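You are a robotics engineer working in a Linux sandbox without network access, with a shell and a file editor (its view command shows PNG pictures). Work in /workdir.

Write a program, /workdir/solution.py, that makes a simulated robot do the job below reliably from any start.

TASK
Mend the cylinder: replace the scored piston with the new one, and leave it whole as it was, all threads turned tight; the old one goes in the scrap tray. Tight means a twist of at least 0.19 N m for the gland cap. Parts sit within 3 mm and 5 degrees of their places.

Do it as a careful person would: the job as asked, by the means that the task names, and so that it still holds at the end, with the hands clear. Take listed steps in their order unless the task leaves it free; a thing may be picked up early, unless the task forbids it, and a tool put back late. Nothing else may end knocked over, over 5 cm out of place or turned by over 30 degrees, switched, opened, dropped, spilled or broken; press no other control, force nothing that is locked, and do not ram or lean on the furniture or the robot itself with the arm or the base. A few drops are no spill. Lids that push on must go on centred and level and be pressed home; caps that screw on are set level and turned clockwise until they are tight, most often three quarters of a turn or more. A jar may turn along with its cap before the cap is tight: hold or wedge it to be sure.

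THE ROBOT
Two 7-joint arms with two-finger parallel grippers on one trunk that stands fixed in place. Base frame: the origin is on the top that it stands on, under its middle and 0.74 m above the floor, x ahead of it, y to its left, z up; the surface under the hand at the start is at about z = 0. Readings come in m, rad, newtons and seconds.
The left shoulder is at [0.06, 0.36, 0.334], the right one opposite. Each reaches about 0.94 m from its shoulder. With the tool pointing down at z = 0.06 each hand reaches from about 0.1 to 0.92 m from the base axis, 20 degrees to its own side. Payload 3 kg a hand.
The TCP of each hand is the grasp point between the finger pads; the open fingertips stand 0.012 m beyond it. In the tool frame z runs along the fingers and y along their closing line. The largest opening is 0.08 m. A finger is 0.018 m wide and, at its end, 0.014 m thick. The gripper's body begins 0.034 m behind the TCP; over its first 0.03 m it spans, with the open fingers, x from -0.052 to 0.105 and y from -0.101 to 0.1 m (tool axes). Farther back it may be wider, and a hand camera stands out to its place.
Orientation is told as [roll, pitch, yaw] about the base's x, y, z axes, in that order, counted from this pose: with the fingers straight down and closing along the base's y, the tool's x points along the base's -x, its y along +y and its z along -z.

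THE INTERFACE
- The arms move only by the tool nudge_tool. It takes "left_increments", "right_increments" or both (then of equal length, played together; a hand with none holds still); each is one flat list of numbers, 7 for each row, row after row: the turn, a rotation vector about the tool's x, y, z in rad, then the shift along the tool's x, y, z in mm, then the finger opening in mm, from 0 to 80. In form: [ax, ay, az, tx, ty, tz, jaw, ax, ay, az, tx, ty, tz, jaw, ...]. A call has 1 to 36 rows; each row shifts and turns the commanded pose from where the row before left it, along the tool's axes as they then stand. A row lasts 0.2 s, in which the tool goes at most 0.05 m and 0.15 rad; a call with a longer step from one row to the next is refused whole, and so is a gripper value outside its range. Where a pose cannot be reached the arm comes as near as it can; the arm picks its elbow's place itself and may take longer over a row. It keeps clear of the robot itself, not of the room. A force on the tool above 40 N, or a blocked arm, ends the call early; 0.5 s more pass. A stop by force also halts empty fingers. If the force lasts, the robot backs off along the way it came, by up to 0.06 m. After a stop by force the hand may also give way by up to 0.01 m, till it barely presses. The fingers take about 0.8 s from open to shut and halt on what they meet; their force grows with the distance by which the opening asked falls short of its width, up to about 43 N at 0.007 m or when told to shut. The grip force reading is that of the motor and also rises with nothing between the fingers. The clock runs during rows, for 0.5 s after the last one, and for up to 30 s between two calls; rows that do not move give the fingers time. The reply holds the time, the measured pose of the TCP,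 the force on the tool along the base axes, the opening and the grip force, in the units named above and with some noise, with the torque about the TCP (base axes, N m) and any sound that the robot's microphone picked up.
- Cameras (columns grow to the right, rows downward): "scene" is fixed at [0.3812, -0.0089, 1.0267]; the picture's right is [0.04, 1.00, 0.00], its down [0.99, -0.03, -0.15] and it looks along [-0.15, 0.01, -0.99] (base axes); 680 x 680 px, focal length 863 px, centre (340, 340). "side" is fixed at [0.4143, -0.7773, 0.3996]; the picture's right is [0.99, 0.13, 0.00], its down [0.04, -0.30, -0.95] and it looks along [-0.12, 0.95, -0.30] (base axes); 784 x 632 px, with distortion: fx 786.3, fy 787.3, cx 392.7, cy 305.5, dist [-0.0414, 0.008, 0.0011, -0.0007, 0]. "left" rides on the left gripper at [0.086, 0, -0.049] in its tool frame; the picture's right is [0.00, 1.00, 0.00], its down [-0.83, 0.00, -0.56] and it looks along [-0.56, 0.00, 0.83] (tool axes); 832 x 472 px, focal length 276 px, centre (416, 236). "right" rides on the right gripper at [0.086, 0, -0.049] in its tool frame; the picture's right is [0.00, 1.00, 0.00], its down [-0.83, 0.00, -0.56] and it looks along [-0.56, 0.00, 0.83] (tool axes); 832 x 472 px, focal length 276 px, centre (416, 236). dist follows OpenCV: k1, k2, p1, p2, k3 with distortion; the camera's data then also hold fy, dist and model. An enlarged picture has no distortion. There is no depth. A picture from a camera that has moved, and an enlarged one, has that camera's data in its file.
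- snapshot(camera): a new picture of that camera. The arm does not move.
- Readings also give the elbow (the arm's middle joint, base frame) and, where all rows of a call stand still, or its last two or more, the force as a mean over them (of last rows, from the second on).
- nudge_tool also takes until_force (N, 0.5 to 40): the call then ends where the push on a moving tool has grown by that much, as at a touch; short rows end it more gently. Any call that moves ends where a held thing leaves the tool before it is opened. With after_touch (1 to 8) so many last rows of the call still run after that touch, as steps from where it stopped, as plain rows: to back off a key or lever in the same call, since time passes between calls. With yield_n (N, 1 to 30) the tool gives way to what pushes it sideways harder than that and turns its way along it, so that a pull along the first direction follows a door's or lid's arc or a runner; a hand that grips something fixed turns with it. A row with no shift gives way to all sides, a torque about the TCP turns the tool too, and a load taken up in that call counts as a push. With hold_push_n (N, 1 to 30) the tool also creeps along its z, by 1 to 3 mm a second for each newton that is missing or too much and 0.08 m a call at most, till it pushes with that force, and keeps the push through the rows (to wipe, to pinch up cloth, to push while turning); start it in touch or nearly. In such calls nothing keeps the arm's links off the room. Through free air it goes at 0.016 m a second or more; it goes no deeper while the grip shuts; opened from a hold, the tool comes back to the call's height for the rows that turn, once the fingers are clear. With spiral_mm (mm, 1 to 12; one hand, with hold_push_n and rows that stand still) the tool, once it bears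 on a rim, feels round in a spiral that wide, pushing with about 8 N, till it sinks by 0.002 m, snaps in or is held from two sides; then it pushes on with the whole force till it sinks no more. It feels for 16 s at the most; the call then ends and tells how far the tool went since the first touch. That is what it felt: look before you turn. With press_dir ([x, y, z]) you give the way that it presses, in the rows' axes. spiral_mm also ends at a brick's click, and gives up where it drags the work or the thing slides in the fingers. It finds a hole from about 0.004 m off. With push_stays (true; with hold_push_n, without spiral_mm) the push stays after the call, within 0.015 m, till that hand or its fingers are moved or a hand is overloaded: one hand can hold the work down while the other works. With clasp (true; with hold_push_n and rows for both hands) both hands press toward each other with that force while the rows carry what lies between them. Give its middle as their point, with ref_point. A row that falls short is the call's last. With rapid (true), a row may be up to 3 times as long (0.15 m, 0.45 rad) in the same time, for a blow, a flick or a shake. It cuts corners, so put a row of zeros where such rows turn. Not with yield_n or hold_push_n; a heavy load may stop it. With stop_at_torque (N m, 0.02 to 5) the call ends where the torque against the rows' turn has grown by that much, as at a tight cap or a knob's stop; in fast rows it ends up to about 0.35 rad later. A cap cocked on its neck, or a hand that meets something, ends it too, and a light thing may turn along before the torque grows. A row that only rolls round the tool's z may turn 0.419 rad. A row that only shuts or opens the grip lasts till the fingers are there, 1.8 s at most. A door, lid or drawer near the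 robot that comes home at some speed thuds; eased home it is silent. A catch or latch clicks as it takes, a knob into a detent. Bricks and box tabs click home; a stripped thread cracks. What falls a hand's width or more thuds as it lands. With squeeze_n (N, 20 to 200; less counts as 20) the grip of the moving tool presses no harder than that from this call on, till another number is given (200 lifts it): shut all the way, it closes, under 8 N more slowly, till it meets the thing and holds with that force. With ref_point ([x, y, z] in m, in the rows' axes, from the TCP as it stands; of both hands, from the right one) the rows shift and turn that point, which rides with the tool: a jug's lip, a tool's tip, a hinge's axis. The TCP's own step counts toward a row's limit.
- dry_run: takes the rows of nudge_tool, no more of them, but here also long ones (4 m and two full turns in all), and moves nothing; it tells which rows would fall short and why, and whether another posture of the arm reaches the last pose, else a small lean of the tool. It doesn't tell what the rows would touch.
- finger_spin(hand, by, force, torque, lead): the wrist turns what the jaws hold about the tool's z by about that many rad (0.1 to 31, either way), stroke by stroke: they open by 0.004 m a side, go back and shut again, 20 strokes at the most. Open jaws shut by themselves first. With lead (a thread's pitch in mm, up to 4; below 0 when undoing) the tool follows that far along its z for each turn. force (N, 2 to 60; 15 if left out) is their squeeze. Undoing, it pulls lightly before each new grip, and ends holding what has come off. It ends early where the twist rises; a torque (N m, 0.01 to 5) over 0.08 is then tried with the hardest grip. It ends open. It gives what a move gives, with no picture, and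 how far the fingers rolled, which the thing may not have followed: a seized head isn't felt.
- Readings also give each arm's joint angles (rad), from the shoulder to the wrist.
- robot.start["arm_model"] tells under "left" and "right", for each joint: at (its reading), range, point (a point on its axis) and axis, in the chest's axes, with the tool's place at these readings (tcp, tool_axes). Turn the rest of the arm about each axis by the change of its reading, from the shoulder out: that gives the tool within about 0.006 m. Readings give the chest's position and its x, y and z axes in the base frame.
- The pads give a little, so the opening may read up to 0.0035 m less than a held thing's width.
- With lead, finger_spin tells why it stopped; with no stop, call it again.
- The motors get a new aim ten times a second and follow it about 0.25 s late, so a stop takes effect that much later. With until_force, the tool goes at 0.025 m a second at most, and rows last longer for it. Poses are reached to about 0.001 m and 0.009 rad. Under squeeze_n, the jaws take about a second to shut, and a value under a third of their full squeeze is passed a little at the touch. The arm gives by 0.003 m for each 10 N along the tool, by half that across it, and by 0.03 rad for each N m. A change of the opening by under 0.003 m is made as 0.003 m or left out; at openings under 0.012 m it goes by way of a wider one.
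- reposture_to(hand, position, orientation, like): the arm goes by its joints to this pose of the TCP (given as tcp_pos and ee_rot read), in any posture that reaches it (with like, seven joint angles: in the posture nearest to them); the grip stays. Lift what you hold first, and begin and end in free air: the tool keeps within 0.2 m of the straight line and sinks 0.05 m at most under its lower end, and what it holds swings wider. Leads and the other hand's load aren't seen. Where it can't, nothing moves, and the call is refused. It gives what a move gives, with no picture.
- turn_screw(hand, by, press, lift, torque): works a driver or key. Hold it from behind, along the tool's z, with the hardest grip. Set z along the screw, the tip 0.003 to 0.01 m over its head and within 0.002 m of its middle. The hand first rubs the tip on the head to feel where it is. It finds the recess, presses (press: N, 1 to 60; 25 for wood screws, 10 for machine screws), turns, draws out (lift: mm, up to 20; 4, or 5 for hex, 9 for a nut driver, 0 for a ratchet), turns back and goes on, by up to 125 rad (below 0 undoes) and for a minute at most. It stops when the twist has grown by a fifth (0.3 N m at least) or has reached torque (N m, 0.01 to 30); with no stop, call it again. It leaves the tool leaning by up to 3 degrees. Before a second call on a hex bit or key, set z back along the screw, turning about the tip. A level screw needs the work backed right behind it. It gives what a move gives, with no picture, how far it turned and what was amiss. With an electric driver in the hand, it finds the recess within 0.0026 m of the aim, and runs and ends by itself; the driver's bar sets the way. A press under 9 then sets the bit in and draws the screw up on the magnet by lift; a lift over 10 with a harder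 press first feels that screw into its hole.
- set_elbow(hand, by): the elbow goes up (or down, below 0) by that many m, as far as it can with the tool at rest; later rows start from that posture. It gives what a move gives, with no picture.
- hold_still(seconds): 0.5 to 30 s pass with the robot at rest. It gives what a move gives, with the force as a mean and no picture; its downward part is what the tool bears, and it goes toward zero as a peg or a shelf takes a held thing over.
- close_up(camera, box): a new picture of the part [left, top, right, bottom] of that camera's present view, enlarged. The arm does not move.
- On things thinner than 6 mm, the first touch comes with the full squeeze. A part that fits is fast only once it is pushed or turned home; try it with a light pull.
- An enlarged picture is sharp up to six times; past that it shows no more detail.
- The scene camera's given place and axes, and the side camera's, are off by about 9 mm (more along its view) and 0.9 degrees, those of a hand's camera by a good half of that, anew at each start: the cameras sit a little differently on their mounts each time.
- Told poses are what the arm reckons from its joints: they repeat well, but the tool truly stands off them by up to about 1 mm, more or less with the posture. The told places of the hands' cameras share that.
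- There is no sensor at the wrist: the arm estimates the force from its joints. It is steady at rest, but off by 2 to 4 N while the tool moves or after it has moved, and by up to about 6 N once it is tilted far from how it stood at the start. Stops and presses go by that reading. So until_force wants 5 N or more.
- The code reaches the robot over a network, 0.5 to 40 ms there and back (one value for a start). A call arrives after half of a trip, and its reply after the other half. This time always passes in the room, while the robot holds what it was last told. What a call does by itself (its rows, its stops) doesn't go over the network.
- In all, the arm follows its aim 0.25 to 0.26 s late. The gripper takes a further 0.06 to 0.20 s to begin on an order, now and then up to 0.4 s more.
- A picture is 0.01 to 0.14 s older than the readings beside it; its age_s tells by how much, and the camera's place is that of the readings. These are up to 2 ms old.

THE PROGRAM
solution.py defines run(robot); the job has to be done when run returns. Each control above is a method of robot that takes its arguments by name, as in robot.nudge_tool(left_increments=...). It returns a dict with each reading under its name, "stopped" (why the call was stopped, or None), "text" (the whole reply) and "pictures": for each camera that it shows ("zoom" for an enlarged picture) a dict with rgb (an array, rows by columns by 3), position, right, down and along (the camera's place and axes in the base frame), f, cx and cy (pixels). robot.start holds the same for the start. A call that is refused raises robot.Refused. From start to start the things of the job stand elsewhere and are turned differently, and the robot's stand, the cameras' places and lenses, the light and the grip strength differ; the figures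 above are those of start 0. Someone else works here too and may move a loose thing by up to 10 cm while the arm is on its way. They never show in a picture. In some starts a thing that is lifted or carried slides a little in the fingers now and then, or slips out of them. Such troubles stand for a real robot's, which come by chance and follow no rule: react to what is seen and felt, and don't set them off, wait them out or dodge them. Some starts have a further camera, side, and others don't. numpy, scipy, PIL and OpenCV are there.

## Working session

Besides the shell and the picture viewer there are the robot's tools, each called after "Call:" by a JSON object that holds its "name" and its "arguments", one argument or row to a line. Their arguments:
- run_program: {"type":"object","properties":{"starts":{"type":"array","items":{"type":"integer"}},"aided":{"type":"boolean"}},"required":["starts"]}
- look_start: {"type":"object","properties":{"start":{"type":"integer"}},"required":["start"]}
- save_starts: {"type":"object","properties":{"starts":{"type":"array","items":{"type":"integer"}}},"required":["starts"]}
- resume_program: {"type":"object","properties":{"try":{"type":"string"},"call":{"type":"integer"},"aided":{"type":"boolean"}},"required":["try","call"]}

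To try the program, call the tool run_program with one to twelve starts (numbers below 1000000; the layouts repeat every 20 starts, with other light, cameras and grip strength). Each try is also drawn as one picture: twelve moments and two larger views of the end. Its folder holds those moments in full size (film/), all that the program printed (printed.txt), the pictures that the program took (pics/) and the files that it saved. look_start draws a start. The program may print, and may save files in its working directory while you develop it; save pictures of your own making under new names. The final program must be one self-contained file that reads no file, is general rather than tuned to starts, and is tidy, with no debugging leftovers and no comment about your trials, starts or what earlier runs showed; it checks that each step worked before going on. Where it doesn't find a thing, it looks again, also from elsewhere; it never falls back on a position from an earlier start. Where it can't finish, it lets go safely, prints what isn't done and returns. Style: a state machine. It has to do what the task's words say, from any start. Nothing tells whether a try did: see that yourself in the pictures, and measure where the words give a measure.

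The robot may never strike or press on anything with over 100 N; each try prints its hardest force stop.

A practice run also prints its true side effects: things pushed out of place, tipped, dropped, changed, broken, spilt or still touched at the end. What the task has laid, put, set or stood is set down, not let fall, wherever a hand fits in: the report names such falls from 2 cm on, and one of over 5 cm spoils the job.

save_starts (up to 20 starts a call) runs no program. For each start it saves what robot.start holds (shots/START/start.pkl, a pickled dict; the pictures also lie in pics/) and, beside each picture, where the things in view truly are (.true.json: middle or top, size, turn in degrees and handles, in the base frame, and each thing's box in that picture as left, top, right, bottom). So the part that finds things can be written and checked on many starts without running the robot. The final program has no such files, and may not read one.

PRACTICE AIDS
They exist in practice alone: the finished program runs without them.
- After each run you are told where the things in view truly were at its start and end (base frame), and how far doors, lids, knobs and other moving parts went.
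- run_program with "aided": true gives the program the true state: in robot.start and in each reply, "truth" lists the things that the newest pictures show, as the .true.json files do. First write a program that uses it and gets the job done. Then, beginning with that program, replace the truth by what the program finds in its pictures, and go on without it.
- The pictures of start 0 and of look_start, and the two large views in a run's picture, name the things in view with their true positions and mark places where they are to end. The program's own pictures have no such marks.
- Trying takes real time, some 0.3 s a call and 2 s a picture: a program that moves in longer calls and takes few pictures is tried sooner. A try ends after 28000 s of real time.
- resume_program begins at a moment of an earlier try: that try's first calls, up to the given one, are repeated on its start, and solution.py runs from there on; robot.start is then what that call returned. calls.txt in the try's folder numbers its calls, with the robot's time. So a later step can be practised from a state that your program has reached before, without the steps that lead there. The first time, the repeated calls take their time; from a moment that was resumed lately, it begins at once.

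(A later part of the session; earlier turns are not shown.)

```bash
cd /workdir; cat dev/p7_job.py
```

```text
# ---------------------------------------------------------------- the job

BORE_FLOOR, CAP_HOME = 0.026, 0.074             # the heights of a piston's foot and of the tight cap's
THREAD, LEAD = 6 * np.pi, 0.0015 / (2 * np.pi)  # the cap's thread: its length, and its rise for each rad
STOP_TWIST, TIGHT_TWIST, TIGHT_SQUEEZE = 0.3, 0.38, 24
ABOVE_ALL = 0.135
MOST_PITCH, RIGHTING_PITCH = 1.1, 0.7
GRIP_PITCHES = (0.0, 0.18, -0.18, 0.36, -0.36, 0.45, -0.45, 0.6, RIGHTING_PITCH, 0.8, 0.95)
SKEWS = (0, 0.5, -0.5, 1, -1)
MOST_TROUBLES, MOST_STEPS, MOST_STROKES = 30, 250, 10

PARKED = Pose(np.array([0.45, -0.6, 0.4]), -0.5)
OVERVIEW = Pose.pitched([0.3, -0.03, 0.36], 0.0, 0.18)
SIDE_VIEWS = (Pose.pitched([0.36, -0.2, 0.34], 0.0, 0.45), Pose.pitched([0.42, 0.2, 0.34], 0.0, 0.45),
              Pose.pitched([0.46, -0.03, 0.36], 0.0, 0.65), Pose.pitched([0.3, 0.03, 0.34], 0.0, 0.65))


class State(Enum):
    PREPARE = auto()
    ASSESS = auto()
    MEASURE = auto()
    UNSCREW = auto()
    TAKE = auto()
    PUT_DOWN = auto()
    SCRAP = auto()
    INSERT = auto()
    SEAT = auto()
    TIGHTEN = auto()
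    RECOVER = auto()
    RELEASE = auto()
    UNTANGLE = auto()
    DONE = auto()


def clears_table(grip, pose):
    return heights_of(grip.boxes, pose).min() > 0.001


@dataclass
class Hold:
    """A part in the fingers, with its place in the tool frame."""
    part: Part
    grip: Grip
    place: Place

    @classmethod
    def of(cls, part, grip, place, pose):
        axis = unit(pose.axes.T @ place.axis * ([0, 1, 0] if grip.aside else [1, 0, 1]))
        return cls(part, grip, Place(pose.axes.T @ (place.point(grip.height) - pose.pos) - grip.height * axis, axis))

    @property
    def standing_pitch(self):
        """The hand's pitch at which the part is upright."""
        return np.arctan2(self.place.axis[0], -self.place.axis[2])

    def ways_down(self):
        """The (cost, pitch, whether it then stands) of setting it down. It may settle a little by itself."""
        if self.grip.aside:
            return [(10.0, 0.0, False)]
        stand, side, ways = self.standing_pitch, np.pi / 2 + self.part.droop, set()
        for exact, slack, stands in ((stand, self.part.steady, True), (wrap(stand + side), 0.24, False),
                                     (wrap(stand - side), 0.24, False)):
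            for pitch in (exact - np.clip(exact, -ease, ease) for ease in np.linspace(0, slack, 4)):
                if abs(pitch) <= MOST_PITCH and clears_table(self.grip, self.pose_on(np.zeros(3), 0, pitch)):
                    ways.add((10 * (not stands) + 6 * abs(exact - pitch) + 2 * abs(pitch), round(pitch, 4), stands))
        return sorted(ways)

    def place_at(self, pose):
        return Place(pose.pos + pose.axes @ self.place.foot, pose.axes @ self.place.axis)

    def pose_on(self, spot, yaw, pitch):
        """The pose in which the part's middle is over a spot and its lowest point at the spot's height."""
        place = self.place_at(Pose.pitched(np.zeros(3), yaw, pitch))
        lowest = self.part.points(place)[:, 2].min()
        return Pose.pitched(spot - at(place.point(self.part.length / 2), lowest), yaw, pitch)


@dataclass
class Option:
    """A pose to grip or let go in; `then` is one for the part's first grip that has to be possible afterwards."""
    cost: float
    pose: Pose
    grip: Grip
    then: Pose = None


class Job:
    """Each state is the method of that name, which returns the next state or raises Trouble."""

    def __init__(self, robot):
        self.robot = robot
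        self.hand, self.idle_hand, self.camera = Hand(robot, "left"), Hand(robot, "right"), Camera(robot, "left")
        self.fixture = self.tray = self.leaflet = None
        self.wall = np.inf
        self.places, self.unfound = {}, {}
        self.sightings, self.calibrated, self.height_error = [], False, 0.0
        self.wanted = self.blocked = self.hold = None
        self.chosen, self.failed, self.troubles = None, [], 0
        self.parked = self.scrapped = self.fitted = self.capped = self.tight = False

    def run(self):
        state = State.PREPARE
        for _ in range(MOST_STEPS):
            if state is State.DONE:
                print("Done: the new piston is in, the cap is tight and the scored piston is in the scrap tray.")
                return
            if self.troubles >= MOST_TROUBLES:
                break
            try:
                state = getattr(self, state.name.lower())()
            except (Trouble, self.robot.Refused) as trouble:
                print(f"{state.name}: {trouble}")
                state = self.remedy(state, trouble)
                self.troubles += 1
        self.give_up()

    def remedy(self, state, trouble):
        """The state that follows on a trouble."""
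        if state is State.RECOVER and self.hold:
            return State.RELEASE
        return State.UNTANGLE if state is State.ASSESS and isinstance(trouble, Stuck) else State.RECOVER

    def on_axis(self, z):
        return at(self.fixture.middle, z)

    def in_bore(self):
        return Place(self.on_axis(BORE_FLOOR))

    def inside(self, part):
        """Whether a piston is taken to be in the bore."""
        return part in self.places and self.places[part].foot[2] == BORE_FLOOR

    def perched(self):
        """Whether the cap is off its thread, yet hangs on the rod or lies on the barrel."""
        cap = self.places.get(CAP)
        return bool(cap) and not self.capped and apart(cap.point(Part.MIDDLE), self.fixture.middle) < 0.035

    # ------------------------------------------------------------ states

    def prepare(self):
        """Take the right arm out of the way."""
        idle = self.idle_hand
        idle.queue, idle.aim = [], idle.pose
        idle.to(idle.aim.height(max(idle.aim.pos[2], 0.34)), PARKED).go()
        self.parked = True
        self.hand.to(self.hand.aim.height(max(self.hand.aim.pos[2], 0.34)))
        return State.ASSESS

    def assess(self):
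        """Look the table over, from other places too till every part is accounted for, and choose the next step."""
        finders = {CAP: self.find_cap, OLD: self.find_old, NEW: self.find_new}
        self.unfound = {part: Search(part) for part in finders}
        for pose in self.viewpoints():
            self.travel(pose)
            view = self.camera.look()
            self.tray = Tray.find(view) or self.tray
            if self.hold:
                return State.SCRAP if self.hold.part is OLD else State.PUT_DOWN
            if pose is OVERVIEW:
                self.leaflet, self.wall = Leaflet.find(view) or self.leaflet, find_wall(view)
            if not self.calibrated and self.find_cylinder(view):
                return State.MEASURE
            if self.calibrated and self.tray:
                self.unfound = {part: search for part, search in self.unfound.items() if not finders[part](view)}
            if not self.unfound:
                break
        return self.next_step()

    def measure(self):
        """See the cap from two opposite sides, which gives both the cylinder's axis and the camera's mount."""
        low, _ = self.hover_over_cylinder()
        for yaw in (low + np.pi, low):
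            self.hand.roll(yaw).wait().go()
            view, cap = self.cap_on_cylinder(self.camera.look())
            if cap.score < GOOD_MATCH:
                raise Trouble("the cap does not look as it should")
            self.sightings.append((view, cap.point(Part.MIDDLE)))
        mount, middle, worst = calibrate(self.sightings, CAP_HOME + Part.MIDDLE)
        if worst > 5:
            raise Trouble("the views of the cap disagree")
        self.camera.mount, self.fixture.middle = mount, at(middle, 0)
        self.height_error, self.calibrated = self.inspect_cap().foot[2] - CAP_HOME, True
        return State.ASSESS

    def unscrew(self):
        """Undo the cap stroke by stroke, till a light pull lifts it."""
        hand, self.tight = self.hand, False
        low, high = self.hover_over_cylinder()
        foot = self.inspect_cap().foot[2]
        for _ in range(MOST_STROKES):
            self.grip_cap(foot, low)
            rise = np.clip(CAP_HOME + THREAD * LEAD - foot, 0, (high - low) * LEAD)
            hand.roll(high, rise).go(free=False)
            foot, turned = foot + rise, hand.aim
            if rise < (high - low) * LEAD and not hand.feel(turned.pos + 0.008 * UP, 10):
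                self.lift(Hold.of(CAP, CAP.grips[0], Place(self.on_axis(foot)), turned))
                return State.PUT_DOWN
        raise Trouble("the cap does not come off")

    def take(self):
        """Pick up the wanted part, after a close look at it."""
        hand, part, place = self.hand, self.wanted, self.places[self.wanted]
        option = self.choose(self.grips_on(part, place), part)
        pose, grip = option.pose, option.grip
        hand.open(WIDE_OPEN)
        self.travel(pose.shifted(0.052 * UP))
        if not self.inside(part):
            pose, place = self.home_in(part, place, pose)
            self.places[part] = place
            if self.crowding(pose, grip, self.obstacles(part)) == np.inf:
                self.failed.append(pose)
                return State.TAKE
        hand.open(grip.jaw).go()
        if hand.feel(pose.pos):
            if hand.aim.pos[2] > pose.pos[2] + 0.006:
                raise Trouble(f"the fingers met something on their way to the {part.name}")
            pose = hand.aim.shifted(0.001 * UP)
            hand.to(pose)
        hand.shut().go(free=False, squeeze_n=200)
        if not hand.grips(grip.width):
            raise Trouble(f"the fingers missed the {part.name}")
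        self.lift(Hold.of(part, grip, place, pose))
        if part is OLD:
            return State.SCRAP
        stood = place.upright and place.foot[2] < 0.008
        if not stood or grip is not part.grips[0] or abs(pose.pitch) > 0.4:
            return State.PUT_DOWN
        return State.INSERT if part is NEW else State.SEAT

    def put_down(self):
        """Stand the held part on a free spot of the table, or else lay it there so that the next grip can."""
        hold, part = self.hold, self.hold.part
        obstacles, options = self.obstacles(part), []
        for spot in (np.array([x, y, 0]) for x in np.arange(0.18, 0.47, 0.04) for y in np.arange(-0.4, 0.41, 0.04)):
            room = apart(obstacles, spot).min()
            if room < 0.055 or self.tray.spans(spot) or self.from_shoulders(spot) < 0.25:
                continue
            cost = 10 * apart(spot, self.fixture.middle) + 20 * max(0, 0.09 - room) + self.cramping(spot)
            for option, stands in self.ways_onto(spot, cost):
                place = hold.place_at(option.pose)
                rightings = [self.pose_for(place, part.grips[0], yaw, RIGHTING_PITCH)
                             for yaw in self.yaws(spot, place.heading, 2 * np.pi)]
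                options += [option] if stands else [replace(option, then=pose) for pose in rightings]
        self.set_down(options, MAT, 0.04)
        return State.ASSESS

    def scrap(self):
        """Set the scored piston down in the tray."""
        spots = [self.tray.point(a, b, Tray.FLOOR) for a in (0, -0.03, 0.03) for b in (0, -0.018, 0.018)]
        self.set_down([option for spot in spots for option, _ in
                       self.ways_onto(spot, 20 * apart(spot, self.tray.middle) + self.cramping(spot))], RED, 0.032)
        self.scrapped = True
        return State.ASSESS

    def insert(self):
        """Lower the new piston down to the floor of the bore."""
        self.mate(BORE_FLOOR, surely_home=0.005, surely_in=0.03)
        self.places[NEW], self.fitted = self.in_bore(), True
        return State.ASSESS

    def seat(self):
        """Lower the cap over the rod onto the start of its thread."""
        self.mate(CAP_HOME + THREAD * LEAD, surely_home=0.002, surely_in=0.019)
        return State.TIGHTEN

    def tighten(self):
        """Screw the cap down, the last stretch slowly, till it bears the twist and is back at its height."""
        hand = self.hand
        low, high = self.hover_over_cylinder()
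        cap = self.inspect_cap()
        if cap.foot[2] > CAP_HOME + THREAD * LEAD + 0.0025 or apart(cap.foot, self.fixture.middle) > 0.0025:
            print("The cap does not sit on its thread.")
            return State.UNSCREW
        to_go, squeeze = np.clip((cap.foot[2] - CAP_HOME) / LEAD, 0, THREAD), TIGHT_SQUEEZE
        for _ in range(MOST_STROKES):
            self.grip_cap(CAP_HOME + to_go * LEAD, high, squeeze)
            quick = np.clip(to_go - 2.0, 0, high - low)
            met = (hand.screw(high - quick, -quick * LEAD, ROW_ROLL, STOP_TWIST)
                   or hand.screw(low, -min(high - quick - low, to_go - quick) * LEAD, 0.1, STOP_TWIST))
            to_go = max(0.0, to_go - (high - hand.aim.yaw))
            twist = self.twist_borne() if met or to_go == 0 else 0.0
            if twist >= TIGHT_TWIST:
                break
            if twist > TIGHT_TWIST / 2:
                squeeze += 5
        else:
            raise Trouble("the cap does not come tight")
        hand.to(hand.aim.height(ABOVE_ALL + 0.012)).wait().go()
        if self.inspect_cap().foot[2] > CAP_HOME + 0.002:
            print("The cap is stuck short of its place.")
            return State.UNSCREW
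        print(f"The cap is down and bears a twist of {twist:.2f} N m.")
        self.tight = True
        return State.ASSESS

    def recover(self):
        """Keep what is still safely held, let go of anything else, and rise clear."""
        hand = self.hand
        self.failed += [self.chosen] if self.chosen else []
        self.chosen, hand.queue = None, []
        hand.wait().play()
        hand.aim = hand.pose
        if self.hold and not hand.grips(self.hold.grip.width):
            self.hold = None
        if not self.hold and hand.jaw == 0 and hand.read("opening") > 0.005:
            hand.open(min(WIDE_OPEN, hand.read("opening") + 0.012))
        self.rise()
        return State.ASSESS if self.parked else State.PREPARE

    def release(self):
        """Lower what cannot be carried away till it rests on something, and let go of it."""
        hand = self.hand
        hand.queue, hand.aim = [], hand.pose
        with suppress(Trouble):
            hand.feel(at(hand.aim.pos, 0.01))
        hand.aim = hand.pose
        self.failed.append(hand.aim)
        self.let_go()
        return State.ASSESS

    def untangle(self):
        """Free an arm that has got stuck aloft, by going back to the overview in its first posture."""
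        self.hand.reposture(OVERVIEW)
        return State.ASSESS

    def give_up(self):
        """Let go safely and say what is left to do."""
        for step in (self.recover, self.put_down, self.recover, self.release):
            try:
                if self.hold or step == self.recover:
                    step()
            except (Trouble, self.robot.Refused) as trouble:
                print(f"While stopping: {trouble}")
< truncated lines 336-425 >
...    likely = (spots[:, 0] > 0.03) & (spots[:, 0] < 0.66) & (np.abs(spots[:, 1]) < 0.55)
        likely &= self.from_shoulders(spots) > 0.11
        for points in finger_outlines(self.hand.pose) + ([self.leaflet.points()] if self.leaflet else []):
            likely &= ~view.covered(blobs, points)
        for spot in spots[likely][:5]:
            close = self.camera.zoom(view, spot, 0.02 + part.length)
            yield close, close.project(spot)

    def spot(self, view, part):
        """Look for a loose part; returns whether its place is now known well enough to grip it.

        One view will do if it stands on the table. It takes two if it rests any other way, or where a grip has failed.
        """
        looks, search = [], self.unfound[part]
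        for close, pixel in self.close_looks(view, part):
            place = part.fit_level(close, seen_at(close, pixel, Part.MIDDLE))
            doubtful = (self.fixture.spans(place.foot) or self.tray.spans(place.foot)
                        or any(apart(pose.pos, place.foot) < 0.01 for pose in self.failed))
            if not doubtful and part.worth(close, place, wariness=1) > part.sure:
                self.places[part] = place
                return True
            looks.append((close, pixel))
        search.add(looks)
        if search.best.score > GOOD_MATCH:
            self.places[part] = search.best
        return search.best.score > GOOD_MATCH

    def cap_on_cylinder(self, view):
        """An enlarged view of the cylinder's top, and the best match for the cap there."""
        close = self.camera.zoom(view, self.on_axis(CAP_HOME + 0.02), 0.055)
        offsets = np.linspace(-1, 1, 7) * (0.006 if self.calibrated else 0.018)
        guesses = (Place(self.on_axis(CAP_HOME + 0.003) + [x, y, 0]) for x, y in product(offsets, offsets))
        guess = max(guesses, key=lambda guess: match(close, CAP_ON_ROD, guess))
        return close, fit([close], CAP_ON_ROD, guess, anyways(close, guess.foot))

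    def inspect_cap(self):
        """The cap as seen from above the rod, its height corrected by how high it looked when it was found."""
        _, cap = self.cap_on_cylinder(self.camera.look())
        if cap.score < GOOD_MATCH or apart(cap.foot, self.fixture.middle) > 0.01:
            raise Trouble("the cap is not on the cylinder")
        return replace(cap, foot=cap.foot - self.height_error * UP)

    def home_in(self, part, place, pose):
        """Hover over a part till it is seen to be where the hand expects it; returns the grip's pose and the place."""
        first = place
        for _ in range(5):
            close = self.camera.zoom(self.camera.look(), place.point(part.length / 2), 0.03 + part.length / 2)
            seen = part.fit_level(close, place)
            if seen.score < FAIR_MATCH or apart(seen.foot, first.foot) > 0.012:
                raise Trouble(f"the {part.name} is not where it was")
            swing = wrap(seen.heading - place.heading) * place.tilted
            goal = seen.foot + turn(swing * UP) @ (pose.pos - place.foot)
            shift, pose, place = apart(goal, pose.pos), Pose.pitched(goal, pose.yaw + swing, pose.pitch), seen
            self.hand.to(pose.height(self.hand.aim.pos[2])).wait().go()
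            if shift < 0.002:
                return pose, place
        raise Trouble(f"the {part.name} does not stay still")

    # ------------------------------------------------------------ planning

    def obstacles(self, apart_from):
        """Points on the post, the things on the table and the other parts, save a rod that the cap hangs on."""
        others = [part for part in self.places if part is not apart_from and not (self.perched() and self.inside(part))]
        return np.vstack([POST] + [thing.points() for thing in (self.fixture, self.tray, self.leaflet) if thing]
                         + [part.points(self.places[part]) for part in others])

    def clears_wall(self, pose):
        return farthest(OPEN_HAND, pose, AHEAD).max() < self.wall + 0.01

    def from_shoulders(self, point):
        return np.minimum(apart(point, self.hand.shoulder), apart(point, self.idle_hand.shoulder))

    def cramping(self, spot):
        """The cost of working close to the robot."""
        return 40 * max(0, 0.32 - self.from_shoulders(spot))

    def yaws(self, point, first=0.0, step=np.pi / 8):
        """The yaws `first` plus so many steps that the wrist allows at a point."""
        low, high = self.hand.yaw_range(point)
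        return first + step * np.arange(np.ceil((low - first) / step), (high - first) / step)

    @staticmethod
    def pose_for(place, grip, yaw, pitch, shallow=0.0):
        """The pose for a grip, raised by `shallow` or as far as the table asks."""
        pose = Pose.pitched(place.point(grip.height) + grip.aside * UP, yaw, pitch)
        return pose.shifted(UP * max(shallow, 0.0025 - heights_of(grip.boxes, pose)[0]))

    def grip_yaws(self, place, grip):
        """The yaws for a grip, each with how far it is out of square to a fallen part."""
        point, square = place.point(grip.height), place.heading + np.pi / 2 * bool(grip.aside)
        if not place.tilted:
            return [(yaw, 0.0) for yaw in self.yaws(point)]
        skews = {grip.skew * part for part in SKEWS}
        return [(yaw, abs(skew)) for skew in skews for yaw in self.yaws(point, square + skew, np.pi)]

    def grips_on(self, part, place):
        """The options for gripping a part. Best is the grip with which an upright hand can hold it upright."""
        own, options = part.points(place), []
        for grip in part.grips:
            if grip.aside and abs(place.axis[2]) > 0.4:
                continue
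            shallows = (0,) if place.upright or grip.aside else (0, 0.004, 0.007)
            for (yaw, skew), pitch, shallow in product(self.grip_yaws(place, grip), GRIP_PITCHES, shallows):
                pose = self.pose_for(place, grip, yaw, pitch, shallow)
                room = clearances(hand_boxes(grip.jaw, grip.jaw), pose, own)
                if not clears_table(grip, pose) or room[FINGERS].min() < 0.001 or room[BODY].min() < 0.004:
                    continue
                if part is OLD or grip is not part.grips[0]:
                    cost = 2 * abs(pitch) + (12 if part is not OLD else 0.3 * part.grips.index(grip))
                else:
                    ways = Hold.of(part, grip, place, pose).ways_down()
                    cost = abs(pitch) + (ways[0][0] if ways else np.inf)
                options.append(Option(cost + 100 * shallow + 8 * skew + 2 * bool(grip.aside), pose, grip))
        return options

    def ways_onto(self, spot, cost):
        """The options for setting the held part down on a spot, each with whether it then stands."""
        return [(Option(cost + extra, self.hold.pose_on(spot, yaw, pitch), self.hold.grip), stands)
                for extra, pitch, stands in self.hold.ways_down() for yaw in self.yaws(spot)]

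    def crowding(self, pose, grip, obstacles):
        """The cost of how near the hand comes to things; it has no end if that is too near.

        Fingers that are yet to shut must have nothing but the part between them.
        """
        if not (clears_table(grip, pose) and self.clears_wall(pose)):
            return np.inf
        room = clearances(grip.boxes if self.hold else hand_boxes(0, grip.jaw), pose, obstacles)
        if room[FINGERS].min() < 0.001 or room[BODY].min() < 0.003:
            return np.inf
        return 60 * max(0, 0.025 - room[BODY].min()) + 60 * max(0, 0.006 - room[FINGERS].min())

    def choose(self, options, part):
        """The cheapest option that leaves the hand room and is in reach."""
        def near(pose, others):
            return sum(other.gap(pose)[0] < 0.045 and other.gap(pose)[1] < 0.17 for other in others)

        obstacles, refused = self.obstacles(part), []
        for option in options:
            option.cost += 0.1 * abs(option.pose.yaw - self.hand.aim.yaw) + 1.5 * near(option.pose, self.failed)
            option.cost += self.crowding(option.pose, option.grip, obstacles)
            if option.then and option.cost < np.inf:
                option.cost += self.crowding(option.then, part.grips[0], obstacles)
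        for option in sorted(options, key=lambda option: option.cost):
            if option.cost == np.inf or len(refused) > 150:
                break
            if not near(option.pose, refused):
                later = (option.then.height(ABOVE_ALL + 0.08), option.then) if option.then else ()
                if self.hand.reaches(*self.route(option.pose), option.pose.height(ABOVE_ALL + 0.08), *later):
                    self.chosen, self.blocked = option.pose, None
                    return option
                refused.append(option.pose)
        self.blocked = part
        raise Trouble(f"the hand has no way to get there with the {part.name}")

    def safe_height(self, pose):
        """The TCP height at which the hand and its load pass over the cylinder and the parts."""
        lowest = heights_of(OPEN_HAND, pose).min()
        if self.hold:
            lowest = min(lowest, self.hold.part.points(self.hold.place_at(pose))[:, 2].min())
        return ABOVE_ALL + pose.pos[2] - lowest

    def backed_off(self, pose):
        """The pose, moved out from the idle arm's shoulder if it is high enough for that and close to it."""
        away = at(pose.pos - self.idle_hand.shoulder, 0)
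        aloft = pose.pos[2] > self.safe_height(pose) - 0.015
        return pose.shifted(unit(away) * max(0, 0.24 - np.linalg.norm(away)) * aloft)

    def route(self, goal):
        """Up, across and down; higher where the leaflet is in the way."""
        start, parts = self.backed_off(self.hand.aim), np.linspace(0, 1, 12)
        lowest = max(self.safe_height(start.toward(goal, part)) for part in parts)
        page = self.leaflet.points() if self.leaflet else np.full((1, 3), 9.0)
        for level in lowest + np.array([0, 0.05, 0.1, 0.15]):
            first, second = start.height(max(level, start.pos[2])), goal.height(max(level, goal.pos[2]))
            if all(clearances(OPEN_HAND, first.toward(second, part), page).min() > 0.01 for part in parts):
                break
        return first, second, goal

    # ------------------------------------------------------------ moving

    def travel(self, goal):
        self.hand.to(*self.route(goal), shift=CARRY_SHIFT if self.hold else ROW_SHIFT).wait().go()
        if self.hold and not self.hand.grips(self.hold.grip.width):
            raise Trouble(f"the {self.hold.part.name} is no longer held")

    def rise(self):
        hand = self.hand
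        hand.to(hand.aim.height(max(self.safe_height(hand.aim), hand.aim.pos[2])), shift=CARRY_SHIFT).go(slack=0.012)
        if not self.hold:
            hand.open(WIDE_OPEN)

    def lift(self, hold):
        self.hold, self.chosen = hold, None
        self.places.pop(hold.part, None)
        self.rise()

    def let_go(self):
        hand, hold, self.hold, self.chosen = self.hand, self.hold, None, None
        self.places[hold.part] = hold.place_at(hand.aim)
        hand.open(hold.grip.jaw).wait(2)
        self.rise()

    def set_down(self, options, colour, radius):
        """Set the held part down in the best way. If it is upright, its spot can be seen to show only `colour`."""
        hand, hold = self.hand, self.hold
        obstacles = KDTree(self.obstacles(hold.part))
        options = [option for option in options
                   if obstacles.query(hold.part.points(hold.place_at(option.pose)))[0].min() > 0.008]
        pose = self.choose(options, hold.part).pose
        self.travel(pose.height(self.safe_height(pose)))
        place = hold.place_at(pose)
        if place.upright and abs(pose.pitch) < 0.2:
            around = np.vstack([tube_points(place.foot, UP, part * radius, 0, 0, 0.004) for part in (0.3, 0.65, 1)])
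            if self.camera.look().share(colour, around) < 0.93:
                raise Trouble(f"the spot for the {hold.part.name} is not as expected")
        hand.to(pose.shifted(0.045 * UP)).go()
        if hand.feel(pose.pos - 0.008 * UP, 6) and hand.aim.pos[2] > pose.pos[2] + 0.026:
            raise Trouble(f"the {hold.part.name} met something on its way down")
        self.let_go()

    def mate(self, height, surely_home, surely_in):
        """Lower the held part along the cylinder's axis toward a height, feeling for the way where it catches.

        It may hang lower in the fingers than when it was taken, so the hand may stop short by `surely_in`.
        """
        hand, hold, spot = self.hand, self.hold, self.on_axis(height)
        options = [Option(0, hold.pose_on(spot, yaw, hold.standing_pitch), hold.grip) for yaw in self.yaws(spot)]
        pose = self.choose(options, hold.part).pose
        self.travel(pose.height(self.safe_height(pose)))
        caught = np.inf
        for _ in range(4):
            if not hand.feel(at(hand.aim.pos, pose.pos[2] - 0.008), 8):
                raise Trouble(f"the {hold.part.name} met nothing")
            short = hand.aim.pos[2] - pose.pos[2]
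            if short < surely_home or short > caught - 0.002 or not hand.grips(hold.grip.width):
                break
            caught = short
            hand.spiral(0.004)
        if short > surely_in or not hand.grips(hold.grip.width):
            raise Trouble(f"the {hold.part.name} does not go into its place")
        self.let_go()

    def hover_over_cylinder(self):
        """Bring the open hand upright over the rod; returns the range of yaws there."""
        hand = self.hand
        low, high = hand.yaw_range(self.fixture.middle)
        hand.open(WIDE_OPEN)
        self.travel(Pose(self.on_axis(ABOVE_ALL + 0.012), np.clip(hand.aim.yaw, low + 0.3, high - 0.3)))
        return hand.yaw_range()

    def grip_cap(self, foot, yaw, squeeze=200):
        """Take a new grip on the cap on the cylinder, with its foot at this height."""
        hand, grip = self.hand, CAP.grips[0]
        pose = Pose(self.on_axis(foot + grip.height + 0.001), yaw)
        if hand.jaw == WIDE_OPEN:
            hand.roll(yaw).open(grip.jaw).go()
            if hand.feel(pose.pos):
                raise Trouble("the fingers met something on their way to the cap")
        else:
            hand.open(grip.width + 0.011).to(replace(pose, yaw=hand.aim.yaw)).roll(yaw).go(free=False)
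        hand.shut().go(free=False, squeeze_n=squeeze)
        if not hand.grips(grip.width):
            raise Trouble("the fingers missed the cap")

    def twist_borne(self):
        """Turn the gripped cap a little further and let go; returns the twist that it bore."""
        hand = self.hand
        hand.roll(hand.aim.yaw - 0.28, angle=0.04).wait(3).go(free=False)
        loaded = hand.read("torque")[2]
        hand.open(CAP.grips[0].width + 0.011).wait(3).go(free=False)
        return loaded - hand.read("torque")[2]


def run(robot):
    Job(robot).run()
```

```bash
cd /workdir; sed -n 333,428p dev/p7_job.py
```

```text
                    step()
            except (Trouble, self.robot.Refused) as trouble:
                print(f"While stopping: {trouble}")
        left = [text for done, text in ((self.scrapped, "the scored piston is not in the scrap tray"),
                                        (self.fitted, "the new piston is not in the cylinder"),
                                        (self.tight, "the cap has not been put back and tightened")) if not done]
        print(f"Not finished: {'; '.join(left) or 'the last check was not passed'}.")

    # ------------------------------------------------------------ looking

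    def viewpoints(self):
        """The overview, then other poses in reach, which shift a little with every trouble."""
        yield OVERVIEW
        shift = 0.04 * heading(2.4 * self.troubles) * bool(self.troubles)
        poses = (pose.shifted(shift) for pose in SIDE_VIEWS)
        yield from (pose for pose in poses if self.clears_wall(pose) and self.hand.reaches(pose))

    def next_step(self):
        """The step that is due. A scored piston that has fallen out of sight or reach does not hold up the others."""
        if not (self.calibrated and self.tray):
            raise Trouble(f"the {'scrap tray' if self.calibrated else 'cylinder'} is nowhere to be seen")
        if self.capped and not self.fitted:
            self.insist_on(NEW)
            return State.UNSCREW
        if self.capped and not self.tight:
            return State.TIGHTEN
        self.insist_on(CAP)
        due = [part for part, done in ((OLD, self.scrapped), (NEW, self.fitted), (CAP, self.capped)) if not done]
        if self.perched():
            due = [CAP]
        if not due:
            return State.DONE
        lost = OLD in self.unfound and self.unfound[OLD].in_vain
        hemmed_in = self.blocked is OLD and not self.inside(OLD)
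        self.wanted = due[1] if due[0] is OLD and (lost or hemmed_in) and len(due) > 1 else due[0]
        if self.wanted is NEW and NEW not in self.places:
            print("The new piston is not on the table: feeling for it in the bore.")
            self.places[NEW] = self.in_bore()
        else:
            self.insist_on(self.wanted)
        return State.TAKE

    def insist_on(self, part):
        """Make do with a fair match for a part that was not clearly seen."""
        if part in self.unfound:
            if self.unfound[part].in_vain:
                raise Trouble(f"the {part.name} is nowhere to be seen")
            self.places[part] = self.unfound[part].best

    def find_cylinder(self, view):
        """Look for the cylinder by its cap and its plate; returns whether it was found."""
        for close, pixel in self.close_looks(view, CAP):
            guess = fit([close], CAP_ON_ROD, seen_at(close, pixel, CAP_HOME + Part.MIDDLE), sideways())
            cap = fit([close], CAP_ON_ROD, guess, anyways(close, guess.foot))
            plate = Fixture.find(view, near=guess.foot)
            if plate and cap.score > GOOD_MATCH and abs(cap.foot[2] - CAP_HOME) < 0.04:
                self.fixture, self.sightings = Fixture(at(cap.foot, 0), plate.along), [(close, cap.point(Part.MIDDLE))]
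                return True
        return False

    def find_cap(self, view):
        _, cap = self.cap_on_cylinder(view)
        on_thread = apart(cap.foot, self.fixture.middle) < 0.01 and cap.foot[2] < Fixture.RIM
        self.capped = on_thread and cap.score > GOOD_MATCH
        return self.capped or self.spot(view, CAP)

    def find_old(self, view):
        """The scored piston is in the bore if the cap has not left the cylinder or its red tip shows there."""
        if (self.capped or self.perched()) and not self.fitted:
            return True
        in_bore = self.in_bore()
        tip = fit([self.camera.zoom(view, in_bore.point(OLD.length), 0.055)], OLD_TIP, in_bore, sideways(0.001))
        if tip.score > GOOD_MATCH and apart(tip.foot, in_bore.foot) < 0.005:
            self.places[OLD], self.scrapped = in_bore, False
        elif self.tray.holds(view, OLD):
            self.scrapped = True
        elif self.spot(view, OLD):
            self.scrapped = False
        else:
            return False
        return True

    def find_new(self, view):
        return self.fitted or self.spot(view, NEW)

    def close_looks(self, view, part):
        """Enlarged views of the blobs that may be a part, each with the blob's pixel.

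        The robot's own fingers and bases are left out, and so are the likenesses printed on the leaflet.
        """
        blobs = view.blobs(part.colour, part.radius)
        spots = view.on_level(blobs, part.radius)
        likely = (spots[:, 0] > 0.03) & (spots[:, 0] < 0.66) & (np.abs(spots[:, 1]) < 0.55)
        likely &= self.from_shoulders(spots) > 0.11
        for points in finger_outlines(self.hand.pose) + ([self.leaflet.points()] if self.leaflet else []):
            likely &= ~view.covered(blobs, points)
```

```bash
cd /workdir; cat dev/p1_head.py dev/p2_motion.py dev/p3_room.py
```

```text
"""Replace the scored piston of a clamped cylinder, with the left arm and its hand camera.

The job is a state machine (class Job). After every step, and after anything that goes wrong, it
looks the table over and picks the next step from what it sees. Lengths are in m and angles in rad.
"""
from contextlib import suppress
from dataclasses import dataclass, field, replace
from enum import Enum, auto
from itertools import product

import cv2
import numpy as np
from scipy.optimize import least_squares, minimize
from scipy.spatial import KDTree
from scipy.spatial.transform import Rotation

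AHEAD, UP = np.array([1.0, 0.0, 0.0]), np.array([0.0, 0.0, 1.0])


class Trouble(Exception):
    """A step did not work."""


class Stuck(Trouble):
    """The arm's own joints or body kept it from getting there."""


def at(point, z):
    """The point straight above or below `point` at height z."""
    return np.array([point[0], point[1], z])


def apart(first, second):
    """The level distance between points."""
    return np.linalg.norm((first - second)[..., :2], axis=-1)


def unit(vector):
    return vector / max(np.linalg.norm(vector), 1e-12)


def heading(angle):
    return np.array([np.cos(angle), np.sin(angle), 0.0])


def across(axis):
    """Two unit vectors at right angles to an axis and to each other."""
    first = unit(np.cross(axis, [1.0, 0, 0] if abs(axis[0]) < 0.8 else [0, 1.0, 0]))
    return first, np.cross(axis, first)


def turn(vector):
    """The matrix of a rotation vector."""
    return Rotation.from_rotvec(vector).as_matrix()


def wrap(angle):
    return (angle + np.pi) % (2 * np.pi) - np.pi


# ---------------------------------------------------------------- the arms

FINGERS_DOWN = np.diag([-1.0, 1.0, -1.0])
ROW_SHIFT, CARRY_SHIFT, ROW_TURN, ROW_ROLL, CALL_ROWS = 0.04, 0.018, 0.14, 0.4, 36
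WIDE_OPEN = 0.08


@dataclass
class Pose:
    """A TCP pose: a yaw that counts whole turns, then a lean of the wrist (its direction times its angle)."""
    pos: np.ndarray
    yaw: float = 0.0
    lean: np.ndarray = field(default_factory=lambda: np.zeros(2))

    @classmethod
    def pitched(cls, pos, yaw, pitch):
        """A pose that leans about the fingers' closing line; above 0 the camera is on the upper side."""
        return cls(np.array(pos, float), yaw, pitch * heading(yaw)[:2])

    @classmethod
    def from_axes(cls, pos, axes, near_yaw):
        back = -axes[:, 2]
        lean = unit(back[:2]) * np.arctan2(np.hypot(*back[:2]), back[2])
        level = turn([lean[1], -lean[0], 0]) @ axes @ FINGERS_DOWN
        return cls(np.array(pos, float), near_yaw + wrap(np.arctan2(level[1, 0], level[0, 0]) - near_yaw), lean)

    @property
    def axes(self):
        return turn([-self.lean[1], self.lean[0], 0]) @ turn(self.yaw * UP) @ FINGERS_DOWN

    @property
    def pitch(self):
        return self.lean @ heading(self.yaw)[:2]

    def height(self, z):
        return replace(self, pos=at(self.pos, z))

    def shifted(self, shift):
        return replace(self, pos=self.pos + shift)

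    def toward(self, other, part):
        return Pose(self.pos + part * (other.pos - self.pos), self.yaw + part * (other.yaw - self.yaw),
                    self.lean + part * (other.lean - self.lean))

    def gap(self, other):
        """The distance and (at most) the angle to another pose."""
        return (np.linalg.norm(other.pos - self.pos),
                abs(other.yaw - self.yaw) + np.linalg.norm(other.lean - self.lean))


def rows_between(start, goal, jaw, shift=ROW_SHIFT, angle=ROW_TURN):
    """The rows of nudge_tool that lead straight from one pose to another."""
    distance, turning = start.gap(goal)
    count = int(np.ceil(max(distance / shift, turning / angle) - 1e-9))
    poses = [start] + [start.toward(goal, (i + 1) / count) for i in range(count)]
    return [[*Rotation.from_matrix(a.axes.T @ b.axes).as_rotvec(), *(a.axes.T @ (b.pos - a.pos) * 1000), jaw * 1000]
            for a, b in zip(poses, poses[1:])]


class Hand:
    """One arm. Moves are queued with to, roll, open, shut and wait, and played by go."""

    def __init__(self, robot, side):
        self.robot, self.side, self.readings = robot, side, robot.start
        model = robot.start["arm_model"][side]
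        self.shoulder = np.array(robot.start["chest position"]) + model["point"][0]
        self.wrist_sign = np.sign(model["axis"][6][2])
        self.wrist_range = np.sort(self.wrist_sign * np.array(model["range"][6]))
        self.queue, self.aim, self.jaw = [], self.pose, WIDE_OPEN

    def read(self, name):
        return self.readings[f"{self.side}_{name}"]

    def bearing(self, pos):
        return np.arctan2(pos[1] - self.shoulder[1], pos[0] - self.shoulder[0])

    @property
    def wrist(self):
        return self.wrist_sign * self.read("joint angles")[6]

    @property
    def pose(self):
        """The measured pose."""
        pos, axes = self.read("tcp_pos"), Rotation.from_euler("xyz", self.read("ee_rot")).as_matrix() @ FINGERS_DOWN
        return Pose.from_axes(pos, axes, self.bearing(pos) + self.wrist)

    def yaw_range(self, pos=None):
        """The yaws that the last joint allows: here by its reading, elsewhere by the arm's bearing."""
        return (self.aim.yaw - self.wrist if pos is None else self.bearing(pos)) + self.wrist_range + [0.33, -0.3]

    def grips(self, width):
        return self.jaw == 0 and -0.004 < self.read("opening") - width < 0.0015

    def to(self, *goals, shift=ROW_SHIFT):
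        for goal in goals:
            self.queue += rows_between(self.aim, goal, self.jaw, shift)
            self.aim = goal
        return self

    def roll(self, yaw, rise=0.0, angle=ROW_ROLL):
        """Turn about the upright tool's z alone; `rise` follows a thread."""
        goal = replace(self.aim.shifted(rise * UP), yaw=yaw)
        self.queue += rows_between(self.aim, goal, self.jaw, angle=angle)
        self.aim = goal
        return self

    def open(self, width):
        changed, self.jaw = width != self.jaw, width
        return self.wait(int(changed))

    def shut(self):
        return self.open(0.0)

    def wait(self, rows=1):
        self.queue += [[0] * 6 + [self.jaw * 1000]] * rows
        return self

    def increments(self, rows):
        return {f"{self.side}_increments": [round(float(number), 6) for row in rows for number in row]}

    def play(self, **options):
        """Play the queue; returns why it was stopped, if it was."""
        rows, self.queue = self.queue, []
        for first in range(0, len(rows), CALL_ROWS):
            self.readings = self.robot.nudge_tool(**self.increments(rows[first:first + CALL_ROWS]), **options)
            if self.readings["stopped"]:
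                return self.readings["stopped"]
        return None

    def check_arrival(self, stopped, slack=0.006):
        distance, angle = self.pose.gap(self.aim)
        if stopped:
            raise (Stuck if "robot's body" in stopped else Trouble)(stopped)
        if distance > slack or angle > 0.08:
            raise Stuck("the arm fell short")

    def go(self, free=True, slack=0.006, **options):
        """Play the queue to its end. In free air the readings also correct the reckoned aim."""
        self.check_arrival(self.play(**options), slack)
        if free and self.pose.gap(self.aim)[0] > 0.003:
            self.aim = self.pose
        elif free:
            self.aim = replace(self.aim.toward(self.pose, 0.15), pos=self.aim.toward(self.pose, 0.35).pos)

    def feel(self, pos, force=7.0):
        """Go slowly and straight toward a point, and slower near it; returns whether something was touched."""
        start, way = self.aim, unit(pos - self.aim.pos)
        nearly = pos - way * min(0.014, np.linalg.norm(pos - start.pos))
        self.to(replace(start, pos=nearly), shift=0.003).to(replace(start, pos=pos), shift=0.0015)
        stopped = self.play(until_force=force)
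        if stopped and "the force on the tool" in stopped:
            self.aim = start.shifted(way * ((self.pose.pos - start.pos) @ way))
            return True
        self.check_arrival(stopped)
        return False

    def spiral(self, radius):
        """Press down and feel round for the hole."""
        down = [float(x) for x in self.aim.axes.T @ -UP]
        self.wait(9).play(hold_push_n=10, spiral_mm=radius * 1000, press_dir=down)
        self.aim = self.pose

    def screw(self, yaw, rise, angle, torque):
        """Roll till the twist has grown by `torque`; returns whether it has."""
        stopped = self.roll(yaw, rise, angle).play(stop_at_torque=torque)
        if stopped and "torque grew" in stopped:
            self.aim = self.pose
            return True
        self.check_arrival(stopped)
        return False

    def reposture(self, goal):
        """Go to a pose by the joints, into the posture nearest to the one that the arm began in."""
        angles = Rotation.from_matrix(goal.axes @ FINGERS_DOWN).as_euler("xyz")
        self.readings = self.robot.reposture_to(hand=self.side, position=goal.pos.tolist(), orientation=angles.tolist(),
                                                like=list(self.robot.start[f"{self.side}_joint angles"]))
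        self.queue, self.aim = [], self.pose

    def reaches(self, *poses):
        """Whether the arm can go through these poses, clear of the robot itself."""
        rows = [row for start, goal in zip((self.aim,) + poses, poses)
                for row in rows_between(start, goal, self.jaw, shift=0.15, angle=0.6)]
        try:
            return not rows or "every row is in reach" in self.robot.dry_run(**self.increments(rows))["text"]
        except self.robot.Refused:
            return False


# ---------------------------------------------------------------- room for the hand

def hand_boxes(width, jaw):
    """Corner pairs in the tool frame, for either side of it: the room that the fingertips and the fingers
    sweep when they shut from `jaw` to `width`, then the gripper's body, the camera and the wrist."""
    return np.array([[[-0.009, width / 2, -0.012], [0.009, jaw / 2 + 0.016, 0.012]],
                     [[-0.012, width / 2, -0.034], [0.012, jaw / 2 + 0.03, -0.012]],
                     [[-0.052, -0.103, -0.11], [0.035, 0.103, -0.034]],
                     [[0.03, -0.035, -0.11], [0.106, 0.035, -0.034]],
                     [[-0.07, -0.07, -0.17], [0.07, 0.07, -0.11]],
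                     [[-0.11, -0.11, -0.3], [0.11, 0.11, -0.17]]])


OPEN_HAND, FINGERS, BODY = hand_boxes(0, WIDE_OPEN), slice(0, 2), slice(2, None)


def finger_outlines(pose):
    """The corners of each open finger."""
    corners = np.array([corner for box in hand_boxes(WIDE_OPEN, WIDE_OPEN)[FINGERS] for corner in product(*box.T)])
    return [pose.pos + (corners * [1, side, 1]) @ pose.axes.T for side in (1, -1)]


def farthest(boxes, pose, way):
    """How far each of the hand's boxes reaches along a direction."""
    x, y, z = way @ pose.axes
    return way @ pose.pos + (boxes * [x, abs(y), z]).max(axis=1).sum(axis=1)


def heights_of(boxes, pose):
    """How high each of the hand's boxes is above the table."""
    return -farthest(boxes, pose, -UP)


def clearances(boxes, pose, obstacles):
    """The least distance from each of the hand's boxes to the obstacle points."""
    local = (obstacles - pose.pos) @ pose.axes
    local[:, 1] = np.abs(local[:, 1])
    outside = np.maximum(boxes[:, None, 0] - local, local - boxes[:, None, 1]).clip(0)
    return np.sqrt(np.einsum("ijk,ijk->ij", outside, outside).min(axis=1))


def tube_points(foot, axis, radius, low, high, spacing=0.012):
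    """Points all round a cylinder."""
    first, second = across(axis)
    angles = np.linspace(0, 2 * np.pi, max(8, int(2 * np.pi * radius / spacing)), endpoint=False)
    ring = radius * (np.outer(np.cos(angles), first) + np.outer(np.sin(angles), second))
    heights = np.linspace(low, high, 1 + int(np.ceil((high - low) / spacing)))
    return (foot + ring[None] + heights[:, None, None] * axis).reshape(-1, 3)


def sheet_points(corner, first, second, spacing=0.015):
    """Points all over a parallelogram."""
    a, b = (np.linspace(0, 1, 2 + int(np.linalg.norm(edge) / spacing)) for edge in (first, second))
    return (corner + a[:, None, None] * first + b[None, :, None] * second).reshape(-1, 3)
```

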